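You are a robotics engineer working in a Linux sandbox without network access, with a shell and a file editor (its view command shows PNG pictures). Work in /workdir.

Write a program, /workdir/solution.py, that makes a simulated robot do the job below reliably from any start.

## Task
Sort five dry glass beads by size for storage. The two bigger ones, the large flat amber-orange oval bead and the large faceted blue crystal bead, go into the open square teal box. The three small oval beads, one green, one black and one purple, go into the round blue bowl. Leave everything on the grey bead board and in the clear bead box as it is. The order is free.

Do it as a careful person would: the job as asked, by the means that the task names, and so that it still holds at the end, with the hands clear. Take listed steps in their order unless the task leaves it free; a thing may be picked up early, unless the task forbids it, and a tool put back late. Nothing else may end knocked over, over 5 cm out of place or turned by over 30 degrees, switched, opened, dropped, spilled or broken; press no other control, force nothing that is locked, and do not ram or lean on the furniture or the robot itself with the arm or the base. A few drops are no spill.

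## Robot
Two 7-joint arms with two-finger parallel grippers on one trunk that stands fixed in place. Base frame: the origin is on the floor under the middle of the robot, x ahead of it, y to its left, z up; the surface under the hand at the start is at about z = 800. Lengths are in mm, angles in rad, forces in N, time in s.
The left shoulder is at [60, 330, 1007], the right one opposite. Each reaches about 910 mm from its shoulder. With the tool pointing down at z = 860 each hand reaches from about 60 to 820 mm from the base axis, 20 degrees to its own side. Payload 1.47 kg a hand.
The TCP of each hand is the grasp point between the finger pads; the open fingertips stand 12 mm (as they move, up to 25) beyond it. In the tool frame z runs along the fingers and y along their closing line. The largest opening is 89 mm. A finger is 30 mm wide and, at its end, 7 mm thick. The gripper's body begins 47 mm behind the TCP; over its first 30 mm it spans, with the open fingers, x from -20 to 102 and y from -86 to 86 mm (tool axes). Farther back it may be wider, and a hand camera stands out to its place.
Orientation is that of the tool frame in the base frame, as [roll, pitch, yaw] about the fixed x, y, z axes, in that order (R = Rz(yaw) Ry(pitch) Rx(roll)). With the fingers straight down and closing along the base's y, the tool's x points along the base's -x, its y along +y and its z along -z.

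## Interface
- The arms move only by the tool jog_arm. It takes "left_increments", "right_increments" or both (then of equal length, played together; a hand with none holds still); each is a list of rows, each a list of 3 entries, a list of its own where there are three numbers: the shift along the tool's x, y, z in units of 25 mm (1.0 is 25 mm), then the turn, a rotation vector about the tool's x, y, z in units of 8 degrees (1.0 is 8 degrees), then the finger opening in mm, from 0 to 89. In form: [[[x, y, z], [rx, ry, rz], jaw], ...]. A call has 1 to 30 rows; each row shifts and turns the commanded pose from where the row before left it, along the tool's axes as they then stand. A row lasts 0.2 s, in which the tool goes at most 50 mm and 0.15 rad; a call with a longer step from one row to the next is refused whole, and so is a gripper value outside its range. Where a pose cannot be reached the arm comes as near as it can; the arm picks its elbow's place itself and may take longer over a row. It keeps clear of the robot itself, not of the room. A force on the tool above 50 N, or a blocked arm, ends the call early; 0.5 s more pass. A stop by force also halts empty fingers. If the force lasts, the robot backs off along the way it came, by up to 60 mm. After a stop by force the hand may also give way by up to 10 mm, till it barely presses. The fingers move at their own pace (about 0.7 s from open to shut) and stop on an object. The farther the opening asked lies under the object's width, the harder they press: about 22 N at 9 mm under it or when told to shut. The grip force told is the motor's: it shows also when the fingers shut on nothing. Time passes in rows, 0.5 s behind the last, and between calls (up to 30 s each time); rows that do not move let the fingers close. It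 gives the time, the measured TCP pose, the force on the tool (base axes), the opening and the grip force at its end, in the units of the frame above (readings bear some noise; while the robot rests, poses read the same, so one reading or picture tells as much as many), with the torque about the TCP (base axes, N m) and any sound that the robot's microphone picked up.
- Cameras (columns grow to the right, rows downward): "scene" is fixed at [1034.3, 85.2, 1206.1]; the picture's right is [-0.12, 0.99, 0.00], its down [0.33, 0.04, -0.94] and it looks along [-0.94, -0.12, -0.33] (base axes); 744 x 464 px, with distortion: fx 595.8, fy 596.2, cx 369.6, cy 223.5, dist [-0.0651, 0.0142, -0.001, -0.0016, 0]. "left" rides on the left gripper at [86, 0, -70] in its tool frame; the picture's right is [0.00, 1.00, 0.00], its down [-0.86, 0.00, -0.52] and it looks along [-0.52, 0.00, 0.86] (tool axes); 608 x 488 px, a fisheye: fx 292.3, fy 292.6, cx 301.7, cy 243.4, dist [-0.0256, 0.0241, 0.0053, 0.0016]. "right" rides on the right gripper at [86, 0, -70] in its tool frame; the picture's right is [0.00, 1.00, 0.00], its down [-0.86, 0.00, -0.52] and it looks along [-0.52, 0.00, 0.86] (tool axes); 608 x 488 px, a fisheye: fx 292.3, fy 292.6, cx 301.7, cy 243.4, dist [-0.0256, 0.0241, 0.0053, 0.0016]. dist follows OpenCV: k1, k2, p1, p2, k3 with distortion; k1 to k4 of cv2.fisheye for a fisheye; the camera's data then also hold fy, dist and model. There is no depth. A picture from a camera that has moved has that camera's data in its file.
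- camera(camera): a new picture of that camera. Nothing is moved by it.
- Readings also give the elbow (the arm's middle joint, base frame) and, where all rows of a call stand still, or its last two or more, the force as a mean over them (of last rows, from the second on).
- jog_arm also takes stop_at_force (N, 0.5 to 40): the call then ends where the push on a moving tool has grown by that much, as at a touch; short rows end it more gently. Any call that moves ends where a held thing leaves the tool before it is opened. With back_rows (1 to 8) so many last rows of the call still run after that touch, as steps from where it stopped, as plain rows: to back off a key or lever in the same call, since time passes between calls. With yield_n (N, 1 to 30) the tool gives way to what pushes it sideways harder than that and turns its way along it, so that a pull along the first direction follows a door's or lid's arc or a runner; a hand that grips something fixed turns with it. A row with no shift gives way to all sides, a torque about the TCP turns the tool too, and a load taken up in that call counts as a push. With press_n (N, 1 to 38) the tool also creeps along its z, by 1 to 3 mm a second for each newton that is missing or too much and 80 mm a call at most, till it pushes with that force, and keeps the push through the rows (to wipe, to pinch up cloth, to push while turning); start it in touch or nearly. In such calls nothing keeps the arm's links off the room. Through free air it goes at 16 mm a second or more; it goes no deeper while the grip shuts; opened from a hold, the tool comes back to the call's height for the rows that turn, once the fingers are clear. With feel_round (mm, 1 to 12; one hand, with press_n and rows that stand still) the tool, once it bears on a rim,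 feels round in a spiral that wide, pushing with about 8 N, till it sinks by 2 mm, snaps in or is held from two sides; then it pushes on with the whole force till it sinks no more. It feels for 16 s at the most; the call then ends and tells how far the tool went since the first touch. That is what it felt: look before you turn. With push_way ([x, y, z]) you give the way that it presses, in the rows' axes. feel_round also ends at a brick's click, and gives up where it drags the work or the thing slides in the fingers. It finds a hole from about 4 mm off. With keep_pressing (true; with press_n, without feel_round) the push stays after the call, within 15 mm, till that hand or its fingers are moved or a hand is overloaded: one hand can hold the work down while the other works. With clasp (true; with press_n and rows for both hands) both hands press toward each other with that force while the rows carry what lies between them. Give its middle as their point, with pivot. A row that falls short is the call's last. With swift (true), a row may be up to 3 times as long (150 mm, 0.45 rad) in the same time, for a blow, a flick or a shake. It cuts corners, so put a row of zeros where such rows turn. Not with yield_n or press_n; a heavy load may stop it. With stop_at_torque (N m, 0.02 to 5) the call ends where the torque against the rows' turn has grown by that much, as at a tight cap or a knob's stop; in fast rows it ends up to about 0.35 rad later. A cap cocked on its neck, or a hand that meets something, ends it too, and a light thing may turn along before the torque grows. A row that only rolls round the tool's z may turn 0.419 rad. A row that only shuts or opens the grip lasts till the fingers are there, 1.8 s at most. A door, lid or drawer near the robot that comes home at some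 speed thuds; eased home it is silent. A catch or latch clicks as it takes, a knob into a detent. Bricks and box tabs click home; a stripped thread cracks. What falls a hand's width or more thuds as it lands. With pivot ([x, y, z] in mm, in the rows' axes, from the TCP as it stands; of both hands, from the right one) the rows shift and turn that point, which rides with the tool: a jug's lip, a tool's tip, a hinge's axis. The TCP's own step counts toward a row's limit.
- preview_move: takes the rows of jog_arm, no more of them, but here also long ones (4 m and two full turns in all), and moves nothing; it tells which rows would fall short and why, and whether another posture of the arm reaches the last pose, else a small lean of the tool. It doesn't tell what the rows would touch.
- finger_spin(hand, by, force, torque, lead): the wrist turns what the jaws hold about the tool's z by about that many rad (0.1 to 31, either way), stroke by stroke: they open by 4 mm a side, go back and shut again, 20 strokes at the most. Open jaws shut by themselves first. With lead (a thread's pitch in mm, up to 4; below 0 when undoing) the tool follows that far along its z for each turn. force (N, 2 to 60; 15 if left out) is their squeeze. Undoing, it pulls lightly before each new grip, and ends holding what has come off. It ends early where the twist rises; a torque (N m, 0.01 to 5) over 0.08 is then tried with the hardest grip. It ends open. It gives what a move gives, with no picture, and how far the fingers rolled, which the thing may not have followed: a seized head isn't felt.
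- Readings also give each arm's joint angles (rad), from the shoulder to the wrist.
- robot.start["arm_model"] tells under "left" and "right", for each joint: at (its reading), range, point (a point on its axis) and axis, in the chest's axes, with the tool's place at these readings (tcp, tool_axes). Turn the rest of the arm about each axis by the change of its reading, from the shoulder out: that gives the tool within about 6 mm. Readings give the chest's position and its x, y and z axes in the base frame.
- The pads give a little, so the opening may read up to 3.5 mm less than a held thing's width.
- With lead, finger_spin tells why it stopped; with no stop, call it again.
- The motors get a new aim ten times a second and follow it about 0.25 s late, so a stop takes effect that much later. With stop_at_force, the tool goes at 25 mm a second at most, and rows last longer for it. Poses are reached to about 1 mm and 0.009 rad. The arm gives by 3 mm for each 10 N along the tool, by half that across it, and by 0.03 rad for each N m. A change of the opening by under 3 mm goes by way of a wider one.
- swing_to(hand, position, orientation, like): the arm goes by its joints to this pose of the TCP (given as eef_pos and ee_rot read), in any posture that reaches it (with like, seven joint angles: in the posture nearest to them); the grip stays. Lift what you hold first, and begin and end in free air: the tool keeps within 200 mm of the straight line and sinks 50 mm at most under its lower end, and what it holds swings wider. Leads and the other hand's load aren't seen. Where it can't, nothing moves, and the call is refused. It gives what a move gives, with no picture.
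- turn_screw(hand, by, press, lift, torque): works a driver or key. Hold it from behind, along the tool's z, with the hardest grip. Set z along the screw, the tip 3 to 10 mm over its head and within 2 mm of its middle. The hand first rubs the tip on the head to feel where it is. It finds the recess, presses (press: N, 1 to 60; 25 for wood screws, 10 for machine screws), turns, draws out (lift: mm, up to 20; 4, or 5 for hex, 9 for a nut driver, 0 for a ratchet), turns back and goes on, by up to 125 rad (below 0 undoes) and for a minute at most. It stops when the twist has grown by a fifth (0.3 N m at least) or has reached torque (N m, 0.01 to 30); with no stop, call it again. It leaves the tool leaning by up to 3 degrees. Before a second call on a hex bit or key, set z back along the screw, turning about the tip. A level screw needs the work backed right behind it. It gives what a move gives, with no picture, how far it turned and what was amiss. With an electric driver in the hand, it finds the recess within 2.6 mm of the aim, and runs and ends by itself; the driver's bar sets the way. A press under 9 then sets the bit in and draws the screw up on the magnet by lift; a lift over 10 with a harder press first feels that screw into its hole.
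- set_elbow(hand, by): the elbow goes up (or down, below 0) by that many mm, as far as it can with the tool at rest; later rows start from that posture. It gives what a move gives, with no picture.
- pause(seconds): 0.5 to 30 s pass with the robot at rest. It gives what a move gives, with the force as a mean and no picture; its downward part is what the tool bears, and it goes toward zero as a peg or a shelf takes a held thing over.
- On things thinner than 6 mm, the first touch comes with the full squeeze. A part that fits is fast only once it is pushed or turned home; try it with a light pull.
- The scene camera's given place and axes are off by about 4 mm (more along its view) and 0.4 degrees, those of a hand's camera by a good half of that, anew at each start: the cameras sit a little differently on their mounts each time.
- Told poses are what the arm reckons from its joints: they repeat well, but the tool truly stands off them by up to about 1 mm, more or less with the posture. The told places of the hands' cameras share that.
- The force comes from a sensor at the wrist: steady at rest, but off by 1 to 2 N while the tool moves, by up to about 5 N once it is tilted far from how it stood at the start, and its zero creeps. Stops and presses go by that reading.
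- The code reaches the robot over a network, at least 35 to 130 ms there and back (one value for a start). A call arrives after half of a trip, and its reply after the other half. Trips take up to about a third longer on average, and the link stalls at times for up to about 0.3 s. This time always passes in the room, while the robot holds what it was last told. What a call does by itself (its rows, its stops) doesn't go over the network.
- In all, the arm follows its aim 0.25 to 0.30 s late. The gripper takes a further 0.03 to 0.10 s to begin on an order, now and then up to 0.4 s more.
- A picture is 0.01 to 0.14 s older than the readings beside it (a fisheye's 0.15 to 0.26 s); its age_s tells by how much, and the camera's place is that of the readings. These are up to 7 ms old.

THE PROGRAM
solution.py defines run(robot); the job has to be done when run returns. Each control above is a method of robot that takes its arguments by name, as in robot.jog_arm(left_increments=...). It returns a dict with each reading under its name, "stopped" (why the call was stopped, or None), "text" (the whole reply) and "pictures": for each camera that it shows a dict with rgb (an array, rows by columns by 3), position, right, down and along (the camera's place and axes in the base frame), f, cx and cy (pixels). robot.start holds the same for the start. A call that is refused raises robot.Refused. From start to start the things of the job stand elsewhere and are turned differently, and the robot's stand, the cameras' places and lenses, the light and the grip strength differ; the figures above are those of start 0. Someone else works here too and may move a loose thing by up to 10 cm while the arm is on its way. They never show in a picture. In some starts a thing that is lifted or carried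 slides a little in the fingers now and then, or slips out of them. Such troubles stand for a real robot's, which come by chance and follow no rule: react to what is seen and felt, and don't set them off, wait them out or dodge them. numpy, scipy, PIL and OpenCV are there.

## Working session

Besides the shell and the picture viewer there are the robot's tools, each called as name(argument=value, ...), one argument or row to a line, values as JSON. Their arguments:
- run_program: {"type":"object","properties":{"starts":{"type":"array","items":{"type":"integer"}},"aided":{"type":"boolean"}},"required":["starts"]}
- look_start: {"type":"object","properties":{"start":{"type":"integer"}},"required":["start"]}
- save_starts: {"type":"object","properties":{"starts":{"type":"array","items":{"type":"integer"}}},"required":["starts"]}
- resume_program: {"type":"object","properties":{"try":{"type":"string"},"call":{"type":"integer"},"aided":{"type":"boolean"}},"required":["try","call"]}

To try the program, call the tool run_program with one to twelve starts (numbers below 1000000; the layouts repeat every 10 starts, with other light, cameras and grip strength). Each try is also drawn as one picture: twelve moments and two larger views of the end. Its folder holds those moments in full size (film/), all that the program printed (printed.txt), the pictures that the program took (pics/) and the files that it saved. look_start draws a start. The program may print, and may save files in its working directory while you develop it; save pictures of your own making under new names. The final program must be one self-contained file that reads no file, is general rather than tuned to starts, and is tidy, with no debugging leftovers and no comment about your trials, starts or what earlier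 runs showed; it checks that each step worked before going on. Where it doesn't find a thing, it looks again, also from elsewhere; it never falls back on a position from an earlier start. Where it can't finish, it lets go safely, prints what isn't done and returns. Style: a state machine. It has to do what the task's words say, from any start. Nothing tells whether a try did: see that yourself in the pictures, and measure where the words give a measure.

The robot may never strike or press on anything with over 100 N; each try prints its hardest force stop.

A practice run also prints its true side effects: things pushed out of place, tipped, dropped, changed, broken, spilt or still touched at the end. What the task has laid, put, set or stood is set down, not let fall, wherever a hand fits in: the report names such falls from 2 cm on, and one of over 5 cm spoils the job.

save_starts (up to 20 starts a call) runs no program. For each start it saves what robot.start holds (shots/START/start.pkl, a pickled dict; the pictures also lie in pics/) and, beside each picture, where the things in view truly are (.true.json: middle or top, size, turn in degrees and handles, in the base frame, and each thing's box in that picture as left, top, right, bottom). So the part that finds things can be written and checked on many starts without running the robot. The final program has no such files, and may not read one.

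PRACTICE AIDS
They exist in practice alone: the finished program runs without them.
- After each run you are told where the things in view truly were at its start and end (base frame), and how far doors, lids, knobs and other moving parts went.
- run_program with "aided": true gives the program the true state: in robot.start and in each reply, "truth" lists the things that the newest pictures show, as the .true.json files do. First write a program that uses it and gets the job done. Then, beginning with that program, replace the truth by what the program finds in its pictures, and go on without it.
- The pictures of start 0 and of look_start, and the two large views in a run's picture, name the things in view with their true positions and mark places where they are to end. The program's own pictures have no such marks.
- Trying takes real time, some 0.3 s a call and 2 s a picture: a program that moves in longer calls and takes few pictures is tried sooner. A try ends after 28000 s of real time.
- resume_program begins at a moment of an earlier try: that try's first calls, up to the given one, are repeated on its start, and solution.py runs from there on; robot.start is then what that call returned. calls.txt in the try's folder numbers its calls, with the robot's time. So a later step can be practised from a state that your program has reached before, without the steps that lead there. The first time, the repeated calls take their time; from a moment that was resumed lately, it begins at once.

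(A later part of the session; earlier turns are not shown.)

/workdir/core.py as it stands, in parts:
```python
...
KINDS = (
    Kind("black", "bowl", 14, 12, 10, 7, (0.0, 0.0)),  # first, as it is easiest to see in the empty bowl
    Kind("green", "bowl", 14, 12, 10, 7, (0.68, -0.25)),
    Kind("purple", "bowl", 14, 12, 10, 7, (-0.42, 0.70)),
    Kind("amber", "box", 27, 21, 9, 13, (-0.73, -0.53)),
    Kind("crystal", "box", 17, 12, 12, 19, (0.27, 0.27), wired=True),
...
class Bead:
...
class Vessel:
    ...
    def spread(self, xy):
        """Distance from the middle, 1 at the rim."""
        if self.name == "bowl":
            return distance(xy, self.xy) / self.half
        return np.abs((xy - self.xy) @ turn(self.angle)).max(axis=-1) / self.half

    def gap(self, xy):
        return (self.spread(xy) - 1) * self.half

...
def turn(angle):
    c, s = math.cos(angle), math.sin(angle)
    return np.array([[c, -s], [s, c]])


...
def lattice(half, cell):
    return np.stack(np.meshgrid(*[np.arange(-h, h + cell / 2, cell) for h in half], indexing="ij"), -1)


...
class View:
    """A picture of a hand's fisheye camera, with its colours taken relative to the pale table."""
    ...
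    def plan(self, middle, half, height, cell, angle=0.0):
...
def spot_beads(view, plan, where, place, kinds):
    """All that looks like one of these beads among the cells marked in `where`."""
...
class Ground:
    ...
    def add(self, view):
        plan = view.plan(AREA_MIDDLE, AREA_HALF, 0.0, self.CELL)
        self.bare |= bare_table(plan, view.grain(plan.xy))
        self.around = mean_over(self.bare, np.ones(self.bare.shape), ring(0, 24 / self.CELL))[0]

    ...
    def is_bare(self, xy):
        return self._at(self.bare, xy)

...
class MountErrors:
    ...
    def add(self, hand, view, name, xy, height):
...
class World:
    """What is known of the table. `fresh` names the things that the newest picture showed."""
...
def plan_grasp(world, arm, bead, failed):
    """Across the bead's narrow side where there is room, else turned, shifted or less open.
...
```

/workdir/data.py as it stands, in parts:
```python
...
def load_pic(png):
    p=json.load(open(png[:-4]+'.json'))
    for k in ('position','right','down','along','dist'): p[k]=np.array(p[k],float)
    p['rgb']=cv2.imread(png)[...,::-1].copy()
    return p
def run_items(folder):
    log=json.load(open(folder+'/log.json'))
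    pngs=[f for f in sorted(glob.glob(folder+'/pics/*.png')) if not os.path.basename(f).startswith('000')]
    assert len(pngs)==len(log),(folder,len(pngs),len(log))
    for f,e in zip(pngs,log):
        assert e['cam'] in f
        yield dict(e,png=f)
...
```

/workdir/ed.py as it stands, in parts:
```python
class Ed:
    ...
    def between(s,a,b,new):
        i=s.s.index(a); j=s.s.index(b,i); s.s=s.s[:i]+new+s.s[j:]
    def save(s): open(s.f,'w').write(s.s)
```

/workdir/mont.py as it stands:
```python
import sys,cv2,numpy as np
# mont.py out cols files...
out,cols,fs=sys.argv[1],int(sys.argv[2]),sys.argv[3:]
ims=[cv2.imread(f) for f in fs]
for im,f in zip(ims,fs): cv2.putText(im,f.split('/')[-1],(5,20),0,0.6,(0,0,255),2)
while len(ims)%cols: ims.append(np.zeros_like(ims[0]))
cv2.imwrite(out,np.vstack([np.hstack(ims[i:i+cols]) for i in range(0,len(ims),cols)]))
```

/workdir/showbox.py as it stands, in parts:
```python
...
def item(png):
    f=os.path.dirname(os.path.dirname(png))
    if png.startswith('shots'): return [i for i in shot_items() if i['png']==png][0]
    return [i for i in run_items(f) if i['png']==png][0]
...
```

```bash
cd /workdir && cp core.py core_v3.py && python3 - <<'E'
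from ed import Ed
e=Ed()
e('''def spot_beads(view, plan, where, place, kinds):
    """All that looks like one of these beads among the cells marked in `where`."""
    found = []
    for kind in sorted(kinds, key=lambda kind: kind.name == "black"):
''','''def spot_beads(view, plan, place, cells):
    """All that looks like a bead; `cells` marks, for each kind that is sought, where it may lie."""
    found = []
    for kind, where in sorted(cells.items(), key=lambda item: item[0].name == "black"):
''')
e('''    return [bead for bead in spot_beads(view, plan, where, vessel.name, kinds) if vessel.spread(bead.xy) < 0.85]
''','''    found = spot_beads(view, plan, vessel.name, dict.fromkeys(kinds, where))
    return [bead for bead in found if vessel.spread(bead.xy) < 0.85]
''')
e.between('''    where = bare > 0.55
''','''class Ground:''','''    gap = np.min([np.full(bare.shape, np.inf)] + [vessel.gap(plan.xy) for vessel in vessels], axis=0)
    cells = {}
    for kind in KINDS:
        some_bare = bare > (0.35 if kind.name == "black" else 0.02)  # the board's mat has black corners
        cells[kind] = clear & ((bare > 0.55) | (gap < np.select([shaded, some_bare], [110, 40], 12)))
    return spot_beads(view, plan, "table", cells)


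''')
e('''shifts = np.array([0.0, -4.0, 4.0, -8.0, 8.0])''','''shifts = np.array([0.0, -4.0, 4.0, -8.0, 8.0, -11.0, 11.0])''')
e('''    options = []
    for opening, tightness in ((max(kind.width + 18, 2 * kind.radius + 10), 0.0), (max(kind.length + 8, 1.7 * kind.radius), 4.0)):
''','''    roomy, tight = max(kind.width + 18, 2 * kind.radius + 10), max(kind.length + 8, 1.7 * kind.radius)
    options = []
    for opening, tightness in ((roomy, 0.0), (tight, 4.0)):
''')
e('''                cost += 12 * (~world.ground.is_bare(places[:, None] + tips @ turn(heading).T)).mean(axis=1)
''','''                off_table = ~world.ground.is_bare(places[:, None] + tips @ turn(heading).T)
                cost += 20 * (1 + len(failed)) * off_table.mean(axis=1)
''')
e.save()
E
cat ed.py; grep -n "class Ground" -B16 core.py; awk 'length>120{print FILENAME": "FNR": "length}' core.py; grep -n "purple" runs/012_start25/trace.txt | grep -i "STATE grasp" | head
```

```text
class Ed:
    def __init__(s,f='core.py'): s.f=f; s.s=open(f).read()
    def __call__(s,a,b,n=1):
        assert s.s.count(a)==n,(a,s.s.count(a))
        s.s=s.s.replace(a,b)
    def between(s,a,b,new):
        i=s.s.index(a); j=s.s.index(b,i); s.s=s.s[:i]+new+s.s[j:]
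    def save(s): open(s.f,'w').write(s.s)
438-
439-
440-def beads_on_table(view, vessels, ground):
441-    """Only what lies on bare table, in a shadow on it or by a vessel counts, never what is on a board or tray."""
442-    plan = view.overview(5.0, 1.0)
443-    clear, bare = view.clear_of(vessels, plan.xy, 5.0), ground.share_around(plan.xy)
444-    even, shown = mean_over(even_ground(plan, -1.7), plan.valid & clear, ring(12, 24))
445-    shaded = (even > 0.6) & (shown > 0.3) & ground.is_enclosed(plan.xy)
446-    gap = np.min([np.full(bare.shape, np.inf)] + [vessel.gap(plan.xy) for vessel in vessels], axis=0)
447-    cells = {}
448-    for kind in KINDS:
449-        some_bare = bare > (0.35 if kind.name == "black" else 0.02)  # the board's mat has black corners
450-        cells[kind] = clear & ((bare > 0.55) | (gap < np.select([shaded, some_bare], [110, 40], 12)))
451-    return spot_beads(view, plan, "table", cells)
452-
453-
454:class Ground:
core.py: 287: 121
156:STATE grasp purple right Spot(xy=array([ 626.24824287, -296.31967532]), heading=np.float64(-2.443460952792061), opening=30, height=0.0)
177:STATE grasp purple right Spot(xy=array([ 607.6869841 , -301.82790698]), heading=np.float64(0.08726646259971647), opening=30, height=0.0)
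198:STATE grasp purple right Spot(xy=array([ 632.99354031, -370.82156489]), heading=np.float64(-0.0), opening=30, height=0.0)
208:STATE grasp purple right Spot(xy=array([ 632.33085229, -371.00441696]), heading=np.float64(-0.5235987755982988), opening=30, height=0.0)
218:STATE grasp purple right Spot(xy=array([ 630.09574291, -370.6515444 ]), heading=np.float64(-2.6179938779914944), opening=30, height=0.0)
228:STATE grasp purple right Spot(xy=array([ 631.69769384, -371.13315217]), heading=np.float64(-1.1344640137963142), opening=30, height=0.0)
238:STATE grasp purple right Spot(xy=array([ 631.24576691, -370.94181818]), heading=np.float64(-2.007128639793479), opening=30, height=0.0)
248:STATE grasp purple right Spot(xy=array([ 633.17511268, -370.78846154]), heading=np.float64(-0.17453292519943295), opening=30, height=0.0)
```

```bash
cd /workdir && python3 - <<'E'
from ed import Ed
e=Ed()
e('''            inside, just_inside, just_outside, outside = (np.roll(teal, out * k, axis) for k in (far, near, -near, -far))
''','''            inside, outside = (np.roll(teal, out * k, axis) for k in (far, -far))
            just_inside, just_outside = (np.roll(teal, out * k, axis) for k in (near, -near))
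''')
e.save()
E
sed -n 190,215p runs/012_start25/trace.txt | cut -c1-200
python3 - <<'E'
from data import *; from core import *
W=World(); its=list(run_items('runs/012_start25'))
for it in its:
    n=int(os.path.basename(it['png'])[:3])
    if n>150: break
    v=View(load_pic(it['png']),it['jaw'],np.zeros(6)); W.ground.add(v); last=it
print(last['png'])
class A: heading=0.; headings=-np.radians(np.arange(-5,185,5))
b=Bead(KINDS[2],np.array([632.,-371.]),0.,'table',1.)
im=np.where(W.ground.is_bare(lattice((60,60),.25)+b.xy),220,80).astype(np.uint8); im=cv2.cvtColor(im,cv2.COLOR_GRAY2BGR)
failed=[]
for i in range(4):
    s=plan_grasp(W,A,b,failed); print(s); failed.append(s.heading)
    for sg in(-1,1):
        P=np.array([[-15,sg*s.opening/2],[15,sg*s.opening/2],[15,sg*(s.opening/2+7)],[-15,sg*(s.opening/2+7)]])@turn(s.heading).T+s.xy-b.xy
        cv2.polylines(im,[((P+60)*4)[:,::-1].astype(np.int32)],True,[(0,0,255),(0,160,0),(255,0,0),(0,200,200)][i],1)
pl=v.plan(b.xy,60,0.,.25); G=pl.light+(pl.a-pl.b)/3; rgb=np.exp(np.dstack([G+pl.b,G,G-pl.a]))
cv2.imwrite('view/m1.png',np.hstack([im,np.clip(rgb*220,0,255).astype(np.uint8)]))
E
```

```text
  131 r t=260.8 [633.5, -270.1, 939.7] yaw 2.97 w 88.8 g 0.1 q -0.2 0.4 0.4 1.6 -0.2 1.1 -2.8 F -0.2  
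  132 LOOK r bowl(585,-45) s1.22 e1.0; green@bowl(576,-33) s1.00 e5.7; purple@table(633,-372) s1.00 e1.7
STATE choose purple right 
STATE aim purple right 
  133 r t=264.4 [632.8, -371.0, 900.8] yaw 3.138 w 29.7 g 0.2 q -0.5 0.5 0.5 1.7 -0.2 1.1 -3.1 F -0.1  
  134 LOOK r purple@table(633,-371) s1.00 e2.3
  135 r t=266.6 [632.9, -371.3, 873.4] yaw -3.138 w 29.7 g 0.1 q -0.5 0.5 0.5 1.7 -0.3 1.0 -3.1 F -0.1  
  136 LOOK r purple@table(633,-371) s1.00 e2.3
STATE grasp purple right Spot(xy=array([ 632.99354031, -370.82156489]), heading=np.float64(-0.0), opening=30, height=0.0)
  137 r t=268.7 [632.9, -371.4, 874.6] yaw 3.137 w 29.7 g 0.0 q -0.5 0.5 0.5 1.7 -0.3 1.0 -3.0 F 0.1  
  138 r t=271.6 [633.5, -371.3, 837.6] yaw 3.137 w 29.7 g 0.0 q -0.5 0.5 0.4 1.8 -0.3 0.9 -3.0 F 0.4 stopped in row 10 (right hand): TOUCH; the commanded 
STATE choose purple right 
STATE aim purple right 
  139 r t=273.4 [632.6, -371.1, 873.8] yaw 3.136 w 29.7 g 0.0 q -0.5 0.5 0.5 1.7 -0.3 1.0 -3.0 F -0.3  
  140 r t=275.0 [633.0, -370.7, 900.2] yaw 2.62 w 29.7 g 0.1 q -0.4 0.4 0.4 1.7 -0.2 1.0 -2.6 F 0.0  
  141 LOOK r purple@table(633,-371) s1.00 e2.0
  142 r t=277.1 [633.1, -370.8, 873.4] yaw 2.623 w 29.7 g 0.0 q -0.4 0.5 0.4 1.7 -0.2 1.0 -2.6 F -0.3  
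  143 LOOK r purple@table(632,-371) s1.00 e1.7
STATE grasp purple right Spot(xy=array([ 632.33085229, -371.00441696]), heading=np.float64(-0.5235987755982988), opening=30, height=0.0)
  144 r t=279.1 [632.7, -371.8, 874.6] yaw 2.615 w 29.7 g 0.1 q -0.4 0.5 0.4 1.7 -0.2 1.0 -2.6 F 0.0  
  145 r t=281.9 [632.5, -371.3, 838.0] yaw 2.614 w 29.7 g 0.1 q -0.4 0.5 0.4 1.8 -0.2 0.9 -2.5 F 0.7 stopped in row 10 (right hand): TOUCH; the commanded 
STATE choose purple right 
STATE aim purple right 
  146 r t=283.4 [631.8, -371.7, 873.9] yaw 2.614 w 29.7 g 0.1 q -0.4 0.5 0.4 1.7 -0.2 1.0 -2.6 F 0.1  
  147 r t=287.5 [632.7, -370.7, 899.2] yaw 0.607 w 29.7 g 0.1 q -0.1 0.4 0.1 1.7 -0.0 1.0 -0.7 F -0.1  
  148 LOOK r purple@table(631,-371) s1.00 e0.9
runs/012_start25/pics/150_right.png
Spot(xy=array([ 632., -371.]), heading=np.float64(-0.17453292519943295), opening=30, height=0.0)
Spot(xy=array([ 623.57351113, -363.92933629]), heading=np.float64(-0.6981317007977318), opening=30, height=0.0)
Spot(xy=array([ 624.22182541, -363.22182541]), heading=np.float64(-0.7853981633974483), opening=30, height=0.0)
Spot(xy=array([ 621.66338117, -367.23777842]), heading=np.float64(-0.3490658503988659), opening=30, height=0.0)
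```

View /workdir/view/m1.png

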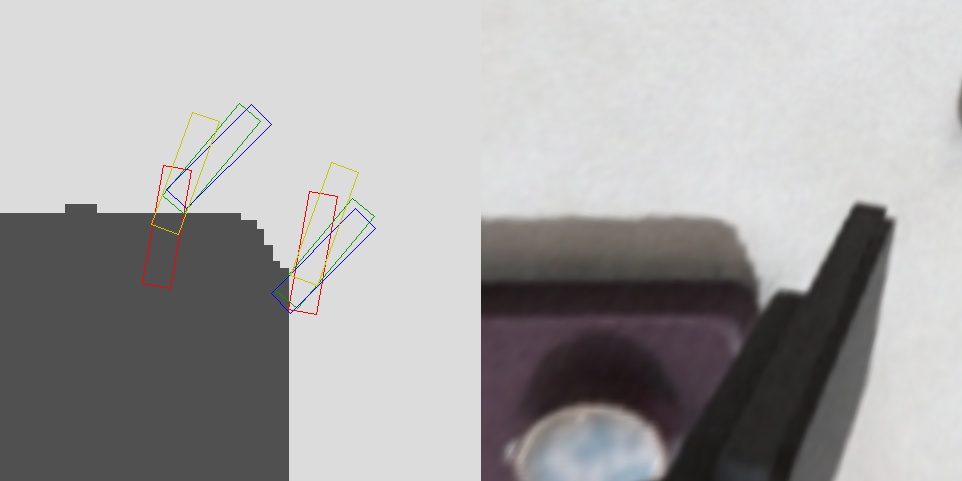

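```bash
cd /workdir && ls runs/012_start25/pics | grep png | tr '\n' ' '; cat looks.py; python3 mont.py view/m1.png 2 $(python3 looks.py runs/012_start25 134 143 148 150)
```

```text
000_left.png 000_right.png 000_scene.png 003_right.png 006_right.png 007_left.png 010_left.png 014_right.png 017_right.png 028_right.png 033_right.png 036_right.png 038_right.png 041_right.png 052_right.png 055_right.png 063_right.png 066_right.png 068_right.png 071_right.png 076_right.png 078_right.png 081_right.png 083_right.png 086_right.png 088_right.png 091_right.png 093_right.png 096_right.png 098_right.png 101_right.png 103_right.png 106_right.png 108_right.png 111_right.png 113_right.png 115_right.png 118_right.png 120_right.png 125_right.png 128_right.png 130_right.png 132_right.png 135_right.png 146_right.png 148_right.png 150_right.png 162_right.png 164_right.png 166_right.png 172_right.png 174_right.png 179_right.png 182_right.png 187_right.png 189_right.png 195_right.png 197_right.png 202_right.png 205_right.png 211_left.png 213_left.png 226_left.png 228_left.png 230_left.png 240_left.png 244_left.png 246_left.png 248_left.png 250_left.png 265_left.png 267_left.png 270_left.png 284_left.png 287_left.png 289_left.png 297_left.png 299_left.png 301_left.png 314_left.png 316_left.png 324_left.png 326_left.png 329_right.png 331_right.png # maps call numbers of a trace to picture files
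import sys,re
from data import *
def looks(folder):
    nums=[int(l.split()[0]) for l in open(folder+'/trace.txt') if ' LOOK ' in l]
    return dict(zip(nums,run_items(folder)))
if __name__=='__main__':
    L=looks(sys.argv[1]); print(' '.join(L[int(n)]['png'] for n in sys.argv[2:]))
```

View /workdir/view/m1.png

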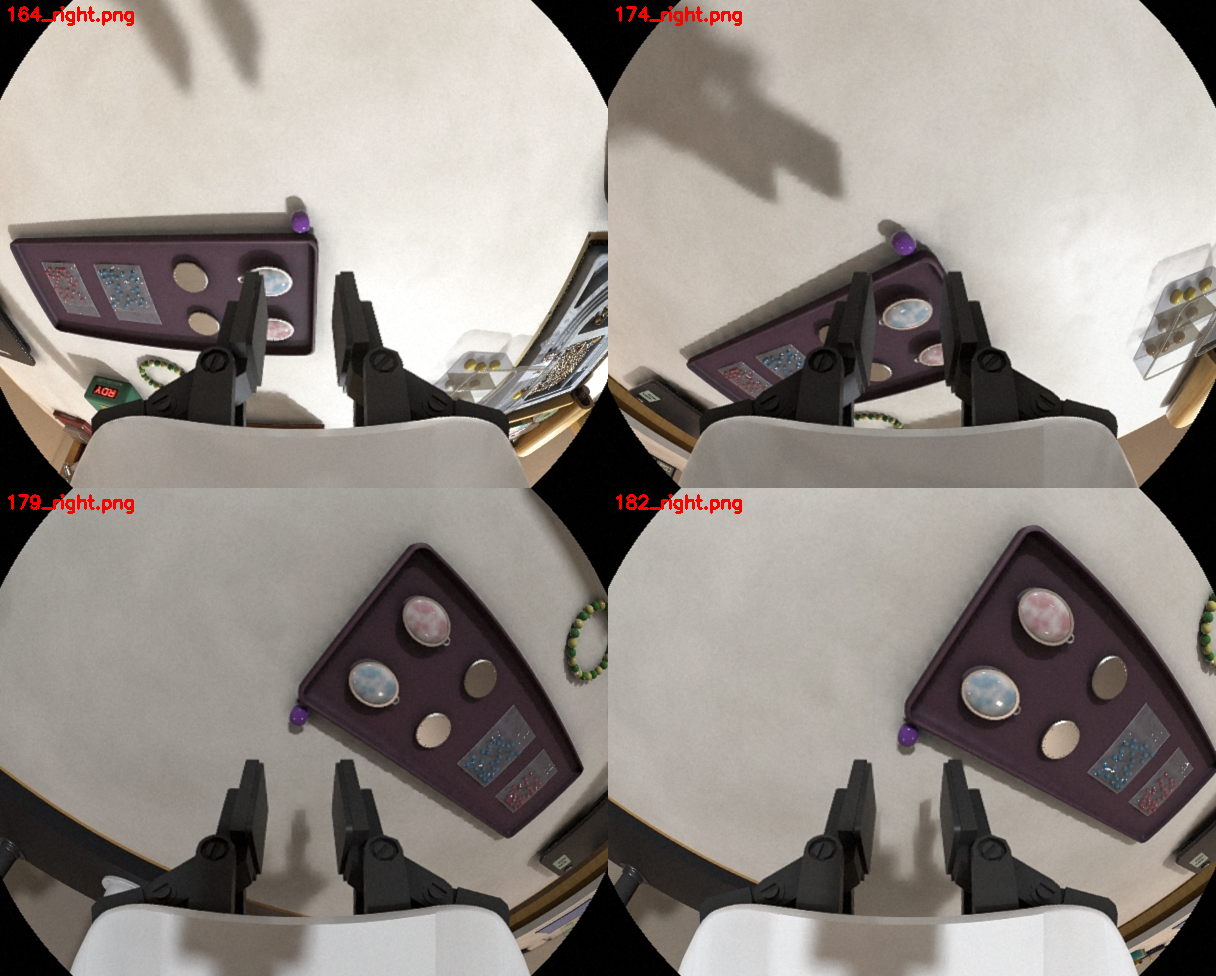

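```bash
cd /workdir && cat core.py devtail.py > solution.py && python3 -c "import solution"
```

```text
(no output)
```

run_program(
  starts=[30,31,32,33,34,35,36,37,38,39],
  aided=true,
)

```text
start 30: the program ran to its end; ended at 246 s after 141 calls; force stops 0; side effects: none; picture: runs/013_start30/film.png
truly, at the start (base frame, mm): faceted crystal bead middle [406.0, 224.0, 807.0], turned -72.0 degrees; gift box middle [476.0, 62.0, 816.0], turned 172.0 degrees; flat oval glass bead middle [358.0, 185.0, 804.0], turned -109.0 degrees; oval bead middle [506.0, -104.0, 805.0], turned 80.0 degrees; bead bowl middle [352.0, 85.0, 821.0], turned 114.0 degrees; oval bead middle [307.0, -120.0, 805.0], turned -124.0 degrees; oval bead middle [394.0, -232.0, 805.0], turned -117.0 degrees; head pin middle [638.0, 50.0, 812.0], turned 105.0 degrees; flower glass bead middle [644.0, 54.0, 808.0], turned 18.0 degrees; foil glass bead middle [648.0, 68.0, 809.0], turned -98.0 degrees; heart bead middle [656.0, 81.0, 806.0], turned -82.0 degrees; bronze coin bead middle [664.0, 65.0, 806.0], turned -115.0 degrees
truly, at the end (base frame, mm): faceted crystal bead middle [479.0, 75.0, 810.0], turned 18.0 degrees; gift box middle [476.0, 62.0, 816.0], turned 172.0 degrees; flat oval glass bead middle [473.0, 48.0, 808.0], turned -93.0 degrees; oval bead middle [348.0, 74.0, 812.0], turned 76.0 degrees; bead bowl middle [352.0, 86.0, 821.0], turned 115.0 degrees; oval bead middle [358.0, 100.0, 812.0], turned -102.0 degrees; oval bead middle [360.0, 85.0, 812.0], turned -30.0 degrees; resin pendant middle [575.0, -397.0, 808.0], turned -90.0 degrees; pewter blank middle [575.0, -455.0, 806.0], turned -90.0 degrees; resin pendant middle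 [625.0, -397.0, 808.0], turned -90.0 degrees; packet of blue beads middle [600.0, -525.0, 807.0], turned -90.0 degrees; finishing tray middle [600.0, -510.0, 806.0], turned -90.0 degrees; pewter blank middle [625.0, -455.0, 806.0], turned -90.0 degrees; repair tray middle [600.0, 550.0, 807.0], turned -90.0 degrees; packet of pink beads middle [600.0, -600.0, 807.0], turned -90.0 degrees; freshly tied bangle middle [730.0, -530.0, 804.0], turned 180.0 degrees
truly, parts that move: bead box lid turns from 0 (shut) to 180 (open) degrees: 180 at the start, 180 to 180 on the way, 180 at the end
Done: the three small beads are in the bowl and the two big ones in the box.

start 31: the program ran to its end; ended at 218 s after 129 calls; force stops 0; side effects: none; picture: runs/013_start31/film.png
truly, at the start (base frame, mm): faceted crystal bead middle [491.0, 224.0, 807.0], turned 36.0 degrees; gift box middle [305.0, 223.0, 816.0], turned -143.0 degrees; flat oval glass bead middle [421.0, 221.0, 804.0], turned 99.0 degrees; oval bead middle [461.0, -134.0, 805.0], turned 139.0 degrees; bead bowl middle [359.0, 66.0, 821.0], turned 179.0 degrees; oval bead middle [397.0, -122.0, 805.0], turned -96.0 degrees; oval bead middle [447.0, -288.0, 805.0], turned -27.0 degrees; resin pendant middle [575.0, -347.0, 808.0], turned -90.0 degrees; packet of two rings middle [686.0, -11.0, 817.0], turned -138.0 degrees; resin pendant middle [625.0, -347.0, 808.0], turned -90.0 degrees; head pin middle [638.0, 100.0, 812.0], turned 105.0 degrees; pewter blank middle [575.0, -405.0, 806.0], turned -90.0 degrees
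truly, at the end (base frame, mm): faceted crystal bead middle [297.0, 233.0, 810.0], turned 69.0 degrees; gift box middle [305.0, 223.0, 816.0], turned -143.0 degrees; flat oval glass bead middle [314.0, 211.0, 808.0], turned 129.0 degrees; oval bead middle [361.0, 59.0, 812.0], turned 119.0 degrees; bead bowl middle [359.0, 67.0, 821.0], turned 176.0 degrees; oval bead middle [363.0, 88.0, 814.0], turned -59.0 degrees; oval bead middle [351.0, 74.0, 812.0], turned -14.0 degrees; pewter blank middle [575.0, -405.0, 806.0], turned -90.0 degrees; resin pendant middle [575.0, -347.0, 808.0], turned -90.0 degrees; packet of blue beads middle [600.0, -475.0, 807.0], turned -90.0 degrees; finishing tray middle [600.0, -460.0, 806.0], turned -90.0 degrees; pewter blank middle [625.0, -405.0, 806.0], turned -90.0 degrees; resin pendant middle [625.0, -347.0, 808.0], turned -90.0 degrees; packet of pink beads middle [600.0, -550.0, 807.0], turned -90.0 degrees; flower brooch middle [572.0, 595.0, 810.0], turned -90.0 degrees; silver cuff middle [622.0, 535.0, 816.0], turned 180.0 degrees
truly, parts that move: bead box lid turns from 0 (shut) to 180 (open) degrees: 180 at the start, 180 to 180 on the way, 180 at the end
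Done: the three small beads are in the bowl and the two big ones in the box.

start 32: the program ran to its end; ended at 247 s after 145 calls; force stops 0; side effects: none; picture: runs/013_start32/film.png
truly, at the start (base frame, mm): faceted crystal bead middle [617.0, 270.0, 807.0], turned -171.0 degrees; gift box middle [575.0, -6.0, 816.0], turned 84.0 degrees; flat oval glass bead middle [425.0, 231.0, 804.0], turned 86.0 degrees; oval bead middle [614.0, -179.0, 805.0], turned -103.0 degrees; bead bowl middle [445.0, 53.0, 821.0], turned -110.0 degrees; oval bead middle [453.0, -217.0, 805.0], turned -94.0 degrees; oval bead middle [566.0, -284.0, 805.0], turned 125.0 degrees; resin pendant middle [675.0, -447.0, 808.0], turned -90.0 degrees
truly, at the end (base frame, mm): faceted crystal bead middle [576.0, 12.0, 810.0], turned -122.0 degrees; gift box middle [575.0, -6.0, 816.0], turned 84.0 degrees; flat oval glass bead middle [574.0, -20.0, 808.0], turned 88.0 degrees; oval bead middle [442.0, 44.0, 812.0], turned -102.0 degrees; bead bowl middle [445.0, 53.0, 821.0], turned -110.0 degrees; oval bead middle [445.0, 66.0, 812.0], turned -71.0 degrees; oval bead middle [436.0, 57.0, 814.0], turned -152.0 degrees; resin pendant middle [675.0, -447.0, 808.0], turned -90.0 degrees; pewter blank middle [675.0, -505.0, 806.0], turned -90.0 degrees; repair tray middle [700.0, 500.0, 807.0], turned -90.0 degrees; silver cuff middle [722.0, 435.0, 816.0], turned 180.0 degrees; resin pendant middle [725.0, -447.0, 808.0], turned -90.0 degrees; packet of blue beads middle [700.0, -575.0, 807.0], turned -90.0 degrees; finishing tray middle [700.0, -560.0, 806.0], turned -90.0 degrees; pewter blank middle [725.0, -505.0, 806.0], turned -90.0 degrees
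Done: the three small beads are in the bowl and the two big ones in the box.

start 33: the program ran to its end; ended at 234 s after 131 calls; force stops 0; side effects: none; picture: runs/013_start33/film.png
truly, at the start (base frame, mm): faceted crystal bead middle [571.0, 242.0, 807.0], turned -25.0 degrees; gift box middle [403.0, 2.0, 816.0], turned -24.0 degrees; flat oval glass bead middle [405.0, 262.0, 804.0], turned 170.0 degrees; oval bead middle [475.0, -106.0, 805.0], turned -81.0 degrees; bead bowl middle [535.0, 19.0, 821.0], turned -11.0 degrees; oval bead middle [418.0, -127.0, 805.0], turned 34.0 degrees; oval bead middle [470.0, -283.0, 805.0], turned -71.0 degrees
truly, at the end (base frame, mm): faceted crystal bead middle [407.0, 12.0, 810.0], turned 38.0 degrees; gift box middle [403.0, 2.0, 816.0], turned -24.0 degrees; flat oval glass bead middle [396.0, -8.0, 808.0], turned -120.0 degrees; oval bead middle [537.0, 7.0, 812.0], turned -91.0 degrees; bead bowl middle [536.0, 19.0, 821.0], turned -12.0 degrees; oval bead middle [543.0, 30.0, 812.0], turned 43.0 degrees; oval bead middle [529.0, 19.0, 812.0], turned -131.0 degrees; resin pendant middle [625.0, -397.0, 808.0], turned -90.0 degrees; pewter blank middle [625.0, -455.0, 806.0], turned -90.0 degrees; packet of blue beads middle [650.0, -525.0, 807.0], turned -90.0 degrees; resin pendant middle [675.0, -397.0, 808.0], turned -90.0 degrees; finishing tray middle [650.0, -510.0, 806.0], turned -90.0 degrees; pewter blank middle [675.0, -455.0, 806.0], turned -90.0 degrees; packet of pink beads middle [650.0, -600.0, 807.0], turned -90.0 degrees
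Done: the three small beads are in the bowl and the two big ones in the box.

start 34: the program ran to its end; ended at 255 s after 143 calls; force stops 0; side effects: none; picture: runs/013_start34/film.png
truly, at the start (base frame, mm): faceted crystal bead middle [522.0, 281.0, 807.0], turned 20.0 degrees; gift box middle [396.0, 70.0, 816.0], turned 61.0 degrees; flat oval glass bead middle [384.0, 183.0, 804.0], turned -43.0 degrees; oval bead middle [538.0, -175.0, 805.0], turned -100.0 degrees; bead bowl middle [535.0, -9.0, 821.0], turned 90.0 degrees; oval bead middle [507.0, -216.0, 805.0], turned 158.0 degrees; oval bead middle [570.0, -254.0, 805.0], turned -168.0 degrees; head pin middle [688.0, 0.0, 812.0], turned 105.0 degrees; foil glass bead middle [697.0, 18.0, 809.0], turned -98.0 degrees; heart bead middle [706.0, 31.0, 806.0], turned -82.0 degrees; flower glass bead middle [694.0, 4.0, 808.0], turned 18.0 degrees; long packet of beads middle [753.0, 161.0, 803.0], turned -87.0 degrees; bronze coin bead middle [714.0, 15.0, 806.0], turned -115.0 degrees; silver cuff middle [672.0, 435.0, 816.0], turned 180.0 degrees; spiral bead middle [726.0, 13.0, 806.0], turned -90.0 degrees; resin pendant middle [625.0, -447.0, 808.0], turned -90.0 degrees
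truly, at the end (base frame, mm): faceted crystal bead middle [387.0, 79.0, 810.0], turned 100.0 degrees; gift box middle [396.0, 70.0, 816.0], turned 61.0 degrees; flat oval glass bead middle [408.0, 62.0, 808.0], turned -27.0 degrees; oval bead middle [545.0, -15.0, 812.0], turned -28.0 degrees; bead bowl middle [535.0, -10.0, 821.0], turned 89.0 degrees; oval bead middle [524.0, -2.0, 812.0], turned 151.0 degrees; oval bead middle [534.0, -10.0, 813.0], turned -131.0 degrees; resin pendant middle [625.0, -447.0, 808.0], turned -90.0 degrees; flower brooch middle [622.0, 495.0, 810.0], turned -90.0 degrees; pewter blank middle [625.0, -505.0, 806.0], turned -90.0 degrees; repair tray middle [650.0, 500.0, 807.0], turned -90.0 degrees; silver cuff middle [672.0, 435.0, 816.0], turned 180.0 degrees; resin pendant middle [675.0, -447.0, 808.0], turned -90.0 degrees; gold bangle middle [650.0, 565.0, 810.0], turned -90.0 degrees; pewter blank middle [675.0, -505.0, 806.0], turned -90.0 degrees; packet of blue beads middle [650.0, -575.0, 807.0], turned -90.0 degrees
truly, parts that move: bead box lid turns from 0 (shut) to 180 (open) degrees: 180 at the start, 180 to 180 on the way, 180 at the end
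Done: the three small beads are in the bowl and the two big ones in the box.

start 35: the program ran to its end; ended at 252 s after 148 calls; force stops 0; side effects: none; picture: runs/013_start35/film.png
truly, at the start (base frame, mm): faceted crystal bead middle [630.0, 275.0, 807.0], turned 41.0 degrees; gift box middle [426.0, 92.0, 816.0], turned 39.0 degrees; flat oval glass bead middle [564.0, 290.0, 804.0], turned -71.0 degrees; oval bead middle [580.0, -150.0, 805.0], turned -90.0 degrees; bead bowl middle [584.0, -46.0, 821.0], turned 12.0 degrees; oval bead middle [506.0, -166.0, 805.0], turned 78.0 degrees; oval bead middle [627.0, -297.0, 805.0], turned 36.0 degrees
truly, at the end (base frame, mm): faceted crystal bead middle [419.0, 101.0, 810.0], turned 79.0 degrees; gift box middle [426.0, 92.0, 816.0], turned 39.0 degrees; flat oval glass bead middle [438.0, 80.0, 808.0], turned -49.0 degrees; oval bead middle [573.0, -33.0, 812.0], turned -58.0 degrees; bead bowl middle [583.0, -47.0, 821.0], turned 16.0 degrees; oval bead middle [587.0, -56.0, 812.0], turned 90.0 degrees; oval bead middle [587.0, -34.0, 813.0], turned 77.0 degrees; resin pendant middle [675.0, -397.0, 808.0], turned -90.0 degrees; pewter blank middle [675.0, -455.0, 806.0], turned -90.0 degrees; flower brooch middle [672.0, 545.0, 810.0], turned -90.0 degrees; packet of blue beads middle [700.0, -525.0, 807.0], turned -90.0 degrees; finishing tray middle [700.0, -510.0, 806.0], turned -90.0 degrees; resin pendant middle [725.0, -397.0, 808.0], turned -90.0 degrees; pewter blank middle [725.0, -455.0, 806.0], turned -90.0 degrees; silver cuff middle [722.0, 485.0, 816.0], turned 180.0 degrees; repair tray middle [700.0, 550.0, 807.0], turned -90.0 degrees
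Done: the three small beads are in the bowl and the two big ones in the box.

start 36: the program ran to its end; ended at 232 s after 131 calls; force stops 0; side effects: none; picture: runs/013_start36/film.png
truly, at the start (base frame, mm): faceted crystal bead middle [470.0, 201.0, 807.0], turned -118.0 degrees; gift box middle [310.0, -45.0, 816.0], turned 170.0 degrees; flat oval glass bead middle [296.0, 152.0, 804.0], turned 69.0 degrees; oval bead middle [444.0, -193.0, 805.0], turned -122.0 degrees; bead bowl middle [417.0, 84.0, 821.0], turned 39.0 degrees; oval bead middle [374.0, -215.0, 805.0], turned 12.0 degrees; oval bead middle [462.0, -368.0, 805.0], turned 92.0 degrees; resin pendant middle [575.0, -447.0, 808.0], turned -90.0 degrees; head pin middle [638.0, 0.0, 812.0], turned 105.0 degrees; flower glass bead middle [644.0, 4.0, 808.0], turned 18.0 degrees; foil glass bead middle [647.0, 18.0, 809.0], turned -98.0 degrees; heart bead middle [656.0, 31.0, 806.0], turned -82.0 degrees; resin pendant middle [625.0, -447.0, 808.0], turned -90.0 degrees; bronze coin bead middle [664.0, 15.0, 806.0], turned -115.0 degrees; pewter blank middle [575.0, -505.0, 806.0], turned -90.0 degrees; small heart bead middle [667.0, 1.0, 809.0], turned -20.0 degrees
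truly, at the end (base frame, mm): faceted crystal bead middle [315.0, -24.0, 810.0], turned -144.0 degrees; gift box middle [310.0, -45.0, 816.0], turned 170.0 degrees; flat oval glass bead middle [310.0, -59.0, 808.0], turned 124.0 degrees; oval bead middle [430.0, 91.0, 812.0], turned -154.0 degrees; bead bowl middle [417.0, 85.0, 821.0], turned 38.0 degrees; oval bead middle [405.0, 84.0, 812.0], turned 11.0 degrees; oval bead middle [420.0, 75.0, 812.0], turned 136.0 degrees; resin pendant middle [575.0, -447.0, 808.0], turned -90.0 degrees; pewter blank middle [575.0, -505.0, 806.0], turned -90.0 degrees; silver cuff middle [622.0, 435.0, 816.0], turned 180.0 degrees; repair tray middle [600.0, 500.0, 807.0], turned -90.0 degrees; resin pendant middle [625.0, -447.0, 808.0], turned -90.0 degrees; pewter blank middle [625.0, -505.0, 806.0], turned -90.0 degrees; finishing tray middle [600.0, -560.0, 806.0], turned -90.0 degrees; packet of blue beads middle [600.0, -575.0, 807.0], turned -90.0 degrees; packet of pink beads middle [600.0, -650.0, 807.0], turned -90.0 degrees
Done: the three small beads are in the bowl and the two big ones in the box.

start 37: the program ran to its end; ended at 228 s after 128 calls; force stops 0; side effects: none; picture: runs/013_start37/film.png
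truly, at the start (base frame, mm): faceted crystal bead middle [505.0, 297.0, 807.0], turned -76.0 degrees; gift box middle [509.0, 14.0, 816.0], turned 152.0 degrees; flat oval glass bead middle [424.0, 330.0, 804.0], turned 35.0 degrees; oval bead middle [555.0, -141.0, 805.0], turned 103.0 degrees; bead bowl middle [367.0, -39.0, 821.0], turned -128.0 degrees; oval bead middle [383.0, -170.0, 805.0], turned -64.0 degrees; oval bead middle [529.0, -239.0, 805.0], turned -70.0 degrees; packet of two rings middle [736.0, -61.0, 817.0], turned -138.0 degrees; head pin middle [688.0, 50.0, 812.0], turned 105.0 degrees; resin pendant middle [625.0, -397.0, 808.0], turned -90.0 degrees; flower glass bead middle [694.0, 54.0, 808.0], turned 18.0 degrees; barrel bead middle [761.0, -177.0, 807.0], turned -20.0 degrees; barrel bead middle [772.0, -156.0, 807.0], turned -55.0 degrees; foil glass bead middle [697.0, 68.0, 809.0], turned -98.0 degrees; barrel bead middle [774.0, -132.0, 807.0], turned -90.0 degrees; small bag of spacers middle [770.0, -45.0, 818.0], turned 180.0 degrees
truly, at the end (base frame, mm): faceted crystal bead middle [515.0, 23.0, 810.0], turned -5.0 degrees; gift box middle [509.0, 14.0, 816.0], turned 152.0 degrees; flat oval glass bead middle [501.0, -1.0, 808.0], turned 65.0 degrees; oval bead middle [360.0, -53.0, 812.0], turned 94.0 degrees; bead bowl middle [362.0, -41.0, 821.0], turned -131.0 degrees; oval bead middle [349.0, -24.0, 814.0], turned -136.0 degrees; oval bead middle [370.0, -27.0, 813.0], turned -17.0 degrees; resin pendant middle [625.0, -397.0, 808.0], turned -90.0 degrees; pewter blank middle [625.0, -455.0, 806.0], turned -90.0 degrees; packet of blue beads middle [650.0, -525.0, 807.0], turned -90.0 degrees; resin pendant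 middle [675.0, -397.0, 808.0], turned -90.0 degrees; finishing tray middle [650.0, -510.0, 806.0], turned -90.0 degrees; pewter blank middle [675.0, -455.0, 806.0], turned -90.0 degrees; packet of pink beads middle [650.0, -600.0, 807.0], turned -90.0 degrees
Done: the three small beads are in the bowl and the two big ones in the box.

start 38: the program ran to its end; ended at 225 s after 129 calls; force stops 0; side effects: none; picture: runs/013_start38/film.png
truly, at the start (base frame, mm): faceted crystal bead middle [464.0, 242.0, 807.0], turned 9.0 degrees; gift box middle [478.0, 71.0, 816.0], turned -47.0 degrees; flat oval glass bead middle [423.0, 320.0, 804.0], turned 8.0 degrees; oval bead middle [526.0, -88.0, 805.0], turned -158.0 degrees; bead bowl middle [341.0, 79.0, 821.0], turned -116.0 degrees; oval bead middle [424.0, -59.0, 805.0], turned 89.0 degrees; oval bead middle [466.0, -223.0, 805.0], turned -159.0 degrees; head pin middle [638.0, 100.0, 812.0], turned 105.0 degrees; foil glass bead middle [648.0, 118.0, 809.0], turned -98.0 degrees; flower glass bead middle [644.0, 104.0, 808.0], turned 18.0 degrees; heart bead middle [656.0, 131.0, 806.0], turned -82.0 degrees; bronze coin bead middle [664.0, 115.0, 806.0], turned -115.0 degrees; spiral bead middle [676.0, 113.0, 806.0], turned -90.0 degrees; small heart bead middle [667.0, 101.0, 809.0], turned -20.0 degrees; resin pendant middle [575.0, -347.0, 808.0], turned -90.0 degrees; long packet of beads middle [703.0, 261.0, 803.0], turned -87.0 degrees
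truly, at the end (base frame, mm): faceted crystal bead middle [486.0, 78.0, 810.0], turned -7.0 degrees; gift box middle [478.0, 71.0, 816.0], turned -47.0 degrees; flat oval glass bead middle [468.0, 59.0, 808.0], turned 47.0 degrees; oval bead middle [346.0, 90.0, 812.0], turned -96.0 degrees; bead bowl middle [343.0, 78.0, 821.0], turned -115.0 degrees; oval bead middle [345.0, 66.0, 812.0], turned 93.0 degrees; oval bead middle [335.0, 78.0, 812.0], turned -173.0 degrees; pewter blank middle [575.0, -405.0, 806.0], turned -90.0 degrees; resin pendant middle [575.0, -347.0, 808.0], turned -90.0 degrees; packet of blue beads middle [600.0, -475.0, 807.0], turned -90.0 degrees; finishing tray middle [600.0, -460.0, 806.0], turned -90.0 degrees; pewter blank middle [625.0, -405.0, 806.0], turned -90.0 degrees; resin pendant middle [625.0, -347.0, 808.0], turned -90.0 degrees; packet of pink beads middle [600.0, -550.0, 807.0], turned -90.0 degrees; repair tray middle [600.0, 600.0, 807.0], turned -90.0 degrees; long packet of beads middle [703.0, 261.0, 803.0], turned -87.0 degrees
truly, parts that move: bead box lid turns from 0 (shut) to 180 (open) degrees: 180 at the start, 180 to 180 on the way, 180 at the end
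Done: the three small beads are in the bowl and the two big ones in the box.

start 39: the program ran to its end; ended at 214 s after 128 calls; force stops 0; side effects: none; picture: runs/013_start39/film.png
truly, at the start (base frame, mm): faceted crystal bead middle [612.0, 274.0, 807.0], turned -179.0 degrees; gift box middle [480.0, 124.0, 816.0], turned -164.0 degrees; flat oval glass bead middle [512.0, 227.0, 804.0], turned 48.0 degrees; oval bead middle [571.0, -104.0, 805.0], turned 90.0 degrees; bead bowl middle [504.0, -9.0, 821.0], turned 172.0 degrees; oval bead middle [393.0, -144.0, 805.0], turned -16.0 degrees; oval bead middle [534.0, -244.0, 805.0], turned 137.0 degrees
truly, at the end (base frame, mm): faceted crystal bead middle [500.0, 128.0, 810.0], turned 153.0 degrees; gift box middle [480.0, 124.0, 816.0], turned -164.0 degrees; flat oval glass bead middle [466.0, 119.0, 808.0], turned 17.0 degrees; oval bead middle [511.0, -7.0, 812.0], turned 87.0 degrees; bead bowl middle [504.0, -9.0, 821.0], turned 172.0 degrees; oval bead middle [488.0, -6.0, 812.0], turned -13.0 degrees; oval bead middle [505.0, -32.0, 813.0], turned -86.0 degrees; resin pendant middle [675.0, -397.0, 808.0], turned -90.0 degrees; pewter blank middle [675.0, -455.0, 806.0], turned -90.0 degrees; flower brooch middle [672.0, 545.0, 810.0], turned -90.0 degrees; packet of blue beads middle [700.0, -525.0, 807.0], turned -90.0 degrees; finishing tray middle [700.0, -510.0, 806.0], turned -90.0 degrees; resin pendant middle [725.0, -397.0, 808.0], turned -90.0 degrees; pewter blank middle [725.0, -455.0, 806.0], turned -90.0 degrees; silver cuff middle [722.0, 485.0, 816.0], turned 180.0 degrees; repair tray middle [700.0, 550.0, 807.0], turned -90.0 degrees
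Done: the three small beads are in the bowl and the two big ones in the box.
```

```bash
cd /workdir; for f in runs/013_*; do echo $f $(grep SEQ $f/trace.txt | cut -c5-); done; cat tr.sh; grep -n "STATE set_down" -A4 runs/013_start37/trace.txt | cut -c1-190 | head -24; echo; grep -h "sound\|thud\|click" runs/013_*/trace.txt | cut -c1-220 | head
```

```text
runs/013_start30 survey choose aim:bl OK aim:gr grasp choose aim:gr OK aim:pu OK aim:am OK aim:cr OK verify finish
runs/013_start31 survey choose aim:bl OK aim:gr OK aim:pu OK aim:am OK aim:cr OK verify finish
runs/013_start32 survey choose aim:bl OK aim:gr OK aim:pu grasp choose aim:pu OK aim:am OK aim:cr OK verify finish
runs/013_start33 survey choose aim:bl OK aim:gr OK aim:pu OK aim:am OK aim:cr OK verify finish
runs/013_start34 survey choose aim:bl OK aim:gr OK aim:pu grasp choose aim:pu choose search choose aim:pu OK aim:am OK aim:cr OK verify finish
runs/013_start35 survey choose aim:bl OK aim:gr OK aim:pu grasp choose aim:pu OK aim:am OK aim:cr OK verify finish
runs/013_start36 survey choose aim:bl OK aim:gr OK aim:pu OK aim:am OK aim:cr OK verify finish
runs/013_start37 survey choose aim:bl OK aim:gr OK aim:pu OK aim:am OK aim:cr OK verify finish
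runs/013_start38 survey choose aim:bl OK aim:gr OK aim:pu OK aim:am OK aim:cr OK verify finish
runs/013_start39 survey choose aim:bl OK aim:gr OK aim:pu OK aim:am OK aim:cr OK verify finish
#!/bin/bash
# short trace: tr.sh folder from to
awk -v a=$2 -v b=$3 '{ if ($1 ~ /^[0-9]+$/) n=$1; if (n>=a && n<=b) print }' $1/trace.txt | sed -E 's/ q [-0-9. ]+ F/ F/; s/stopped in row.*/TOUCH/; s/np.float64//g; s/(\.[0-9])[0-9]{3,}/\1/g' | cut -c1-170
32:STATE set_down black right Spot(xy=array([358.99371482, -29.48014026]), heading=-1.0465926535897931, opening=17.6, height=np.float64(12.701759711300998))
33-  26 r t=47.5 [358.7, -29.4, 851.3] yaw 2.094 w 11.6 g 27.3 q 1.3 0.0 -0.5 2.4 0.0 0.7 -1.3 F -0.2  
34-  27 r t=50.0 [358.9, -29.1, 839.4] yaw 2.094 w 11.6 g 26.4 q 1.3 0.1 -0.5 2.4 0.0 0.7 -1.3 F -0.1  
35-  28 r t=51.4 [358.9, -29.1, 839.4] yaw 2.094 w 17.2 g 0.1 q 1.3 0.1 -0.5 2.4 0.0 0.7 -1.3 F -0.4  
36-  29 r t=53.1 [358.8, -29.6, 881.3] yaw 2.093 w 17.2 g 0.1 q 1.3 -0.0 -0.5 2.3 -0.0 0.8 -1.3 F -0.1  
--
61:STATE set_down green right Spot(xy=array([364.12877283, -50.58010691]), heading=-1.476592653589793, opening=17.6, height=np.float64(12.701759711301005))
62-  48 r t=84.0 [363.8, -50.8, 852.3] yaw 1.665 w 11.6 g 26.7 q 1.2 -0.0 -0.5 2.4 -0.0 0.7 -0.9 F -0.6  
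63-  49 r t=86.7 [363.8, -50.2, 838.2] yaw 1.663 w 11.6 g 27.2 q 1.2 0.0 -0.5 2.4 0.0 0.7 -0.9 F -0.2  
64-  50 r t=88.3 [363.7, -50.2, 838.2] yaw 1.663 w 17.2 g 0.1 q 1.2 0.0 -0.5 2.4 0.0 0.7 -0.9 F -0.6  
65-  51 r t=89.9 [363.7, -51.3, 882.5] yaw 1.662 w 17.2 g 0.1 q 1.2 -0.1 -0.5 2.4 -0.1 0.8 -0.9 F -0.2  
--
90:STATE set_down purple right Spot(xy=array([369.45063366, -37.20547376]), heading=-1.2195926535897932, opening=17.6, height=np.float64(18.5))
91-  70 r t=121.0 [370.2, -37.2, 857.9] yaw 1.921 w 11.6 g 27.1 q 1.3 0.0 -0.6 2.4 0.0 0.8 -1.2 F -0.5  
92-  71 r t=123.6 [370.1, -37.7, 843.7] yaw 1.922 w 11.6 g 27.0 q 1.3 0.1 -0.6 2.4 0.0 0.7 -1.2 F 0.0  
93-  72 r t=125.3 [370.1, -37.9, 843.9] yaw 1.921 w 17.2 g 0.1 q 1.3 0.1 -0.6 2.4 0.1 0.7 -1.2 F 0.2  
94-  73 r t=126.7 [370.2, -37.6, 882.3] yaw 1.922 w 17.2 g 0.1 q 1.3 -0.0 -0.5 2.3 -0.0 0.8 -1.1 F -0.8  
--
120:STATE set_down amber left Spot(xy=array([500.69793942,  -1.21979739]), heading=np.float64(1.0821041362364843), opening=26.8, height=np.float64(5.0))
121-  93 l t=162.2 [501.0, -1.5, 844.3] yaw -2.063 w 20.8 g 27.0 q 1.4 0.6 -0.9 1.8 0.6 1.0 -1.8 F 0.2  
122-  94 l t=165.3 [501.4, -1.3, 830.7] yaw -2.063 w 20.8 g 27.2 q 1.4 0.6 -0.9 1.8 0.6 1.0 -1.8 F 0.4 stopped in row 10 (left hand): TOUCH; the commanded  
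123-  95 l t=166.7 [501.4, -1.3, 830.7] yaw -2.063 w 26.8 g 0.0 q 1.4 0.6 -0.9 1.8 0.6 1.0 -1.8 F 0.1  
124-  96 l t=168.5 [501.3, -0.8, 881.7] yaw -2.063 w 26.8 g 0.0 q 1.4 0.5 -0.9 1.8 0.5 1.0 -1.8 F 0.1  
--
```

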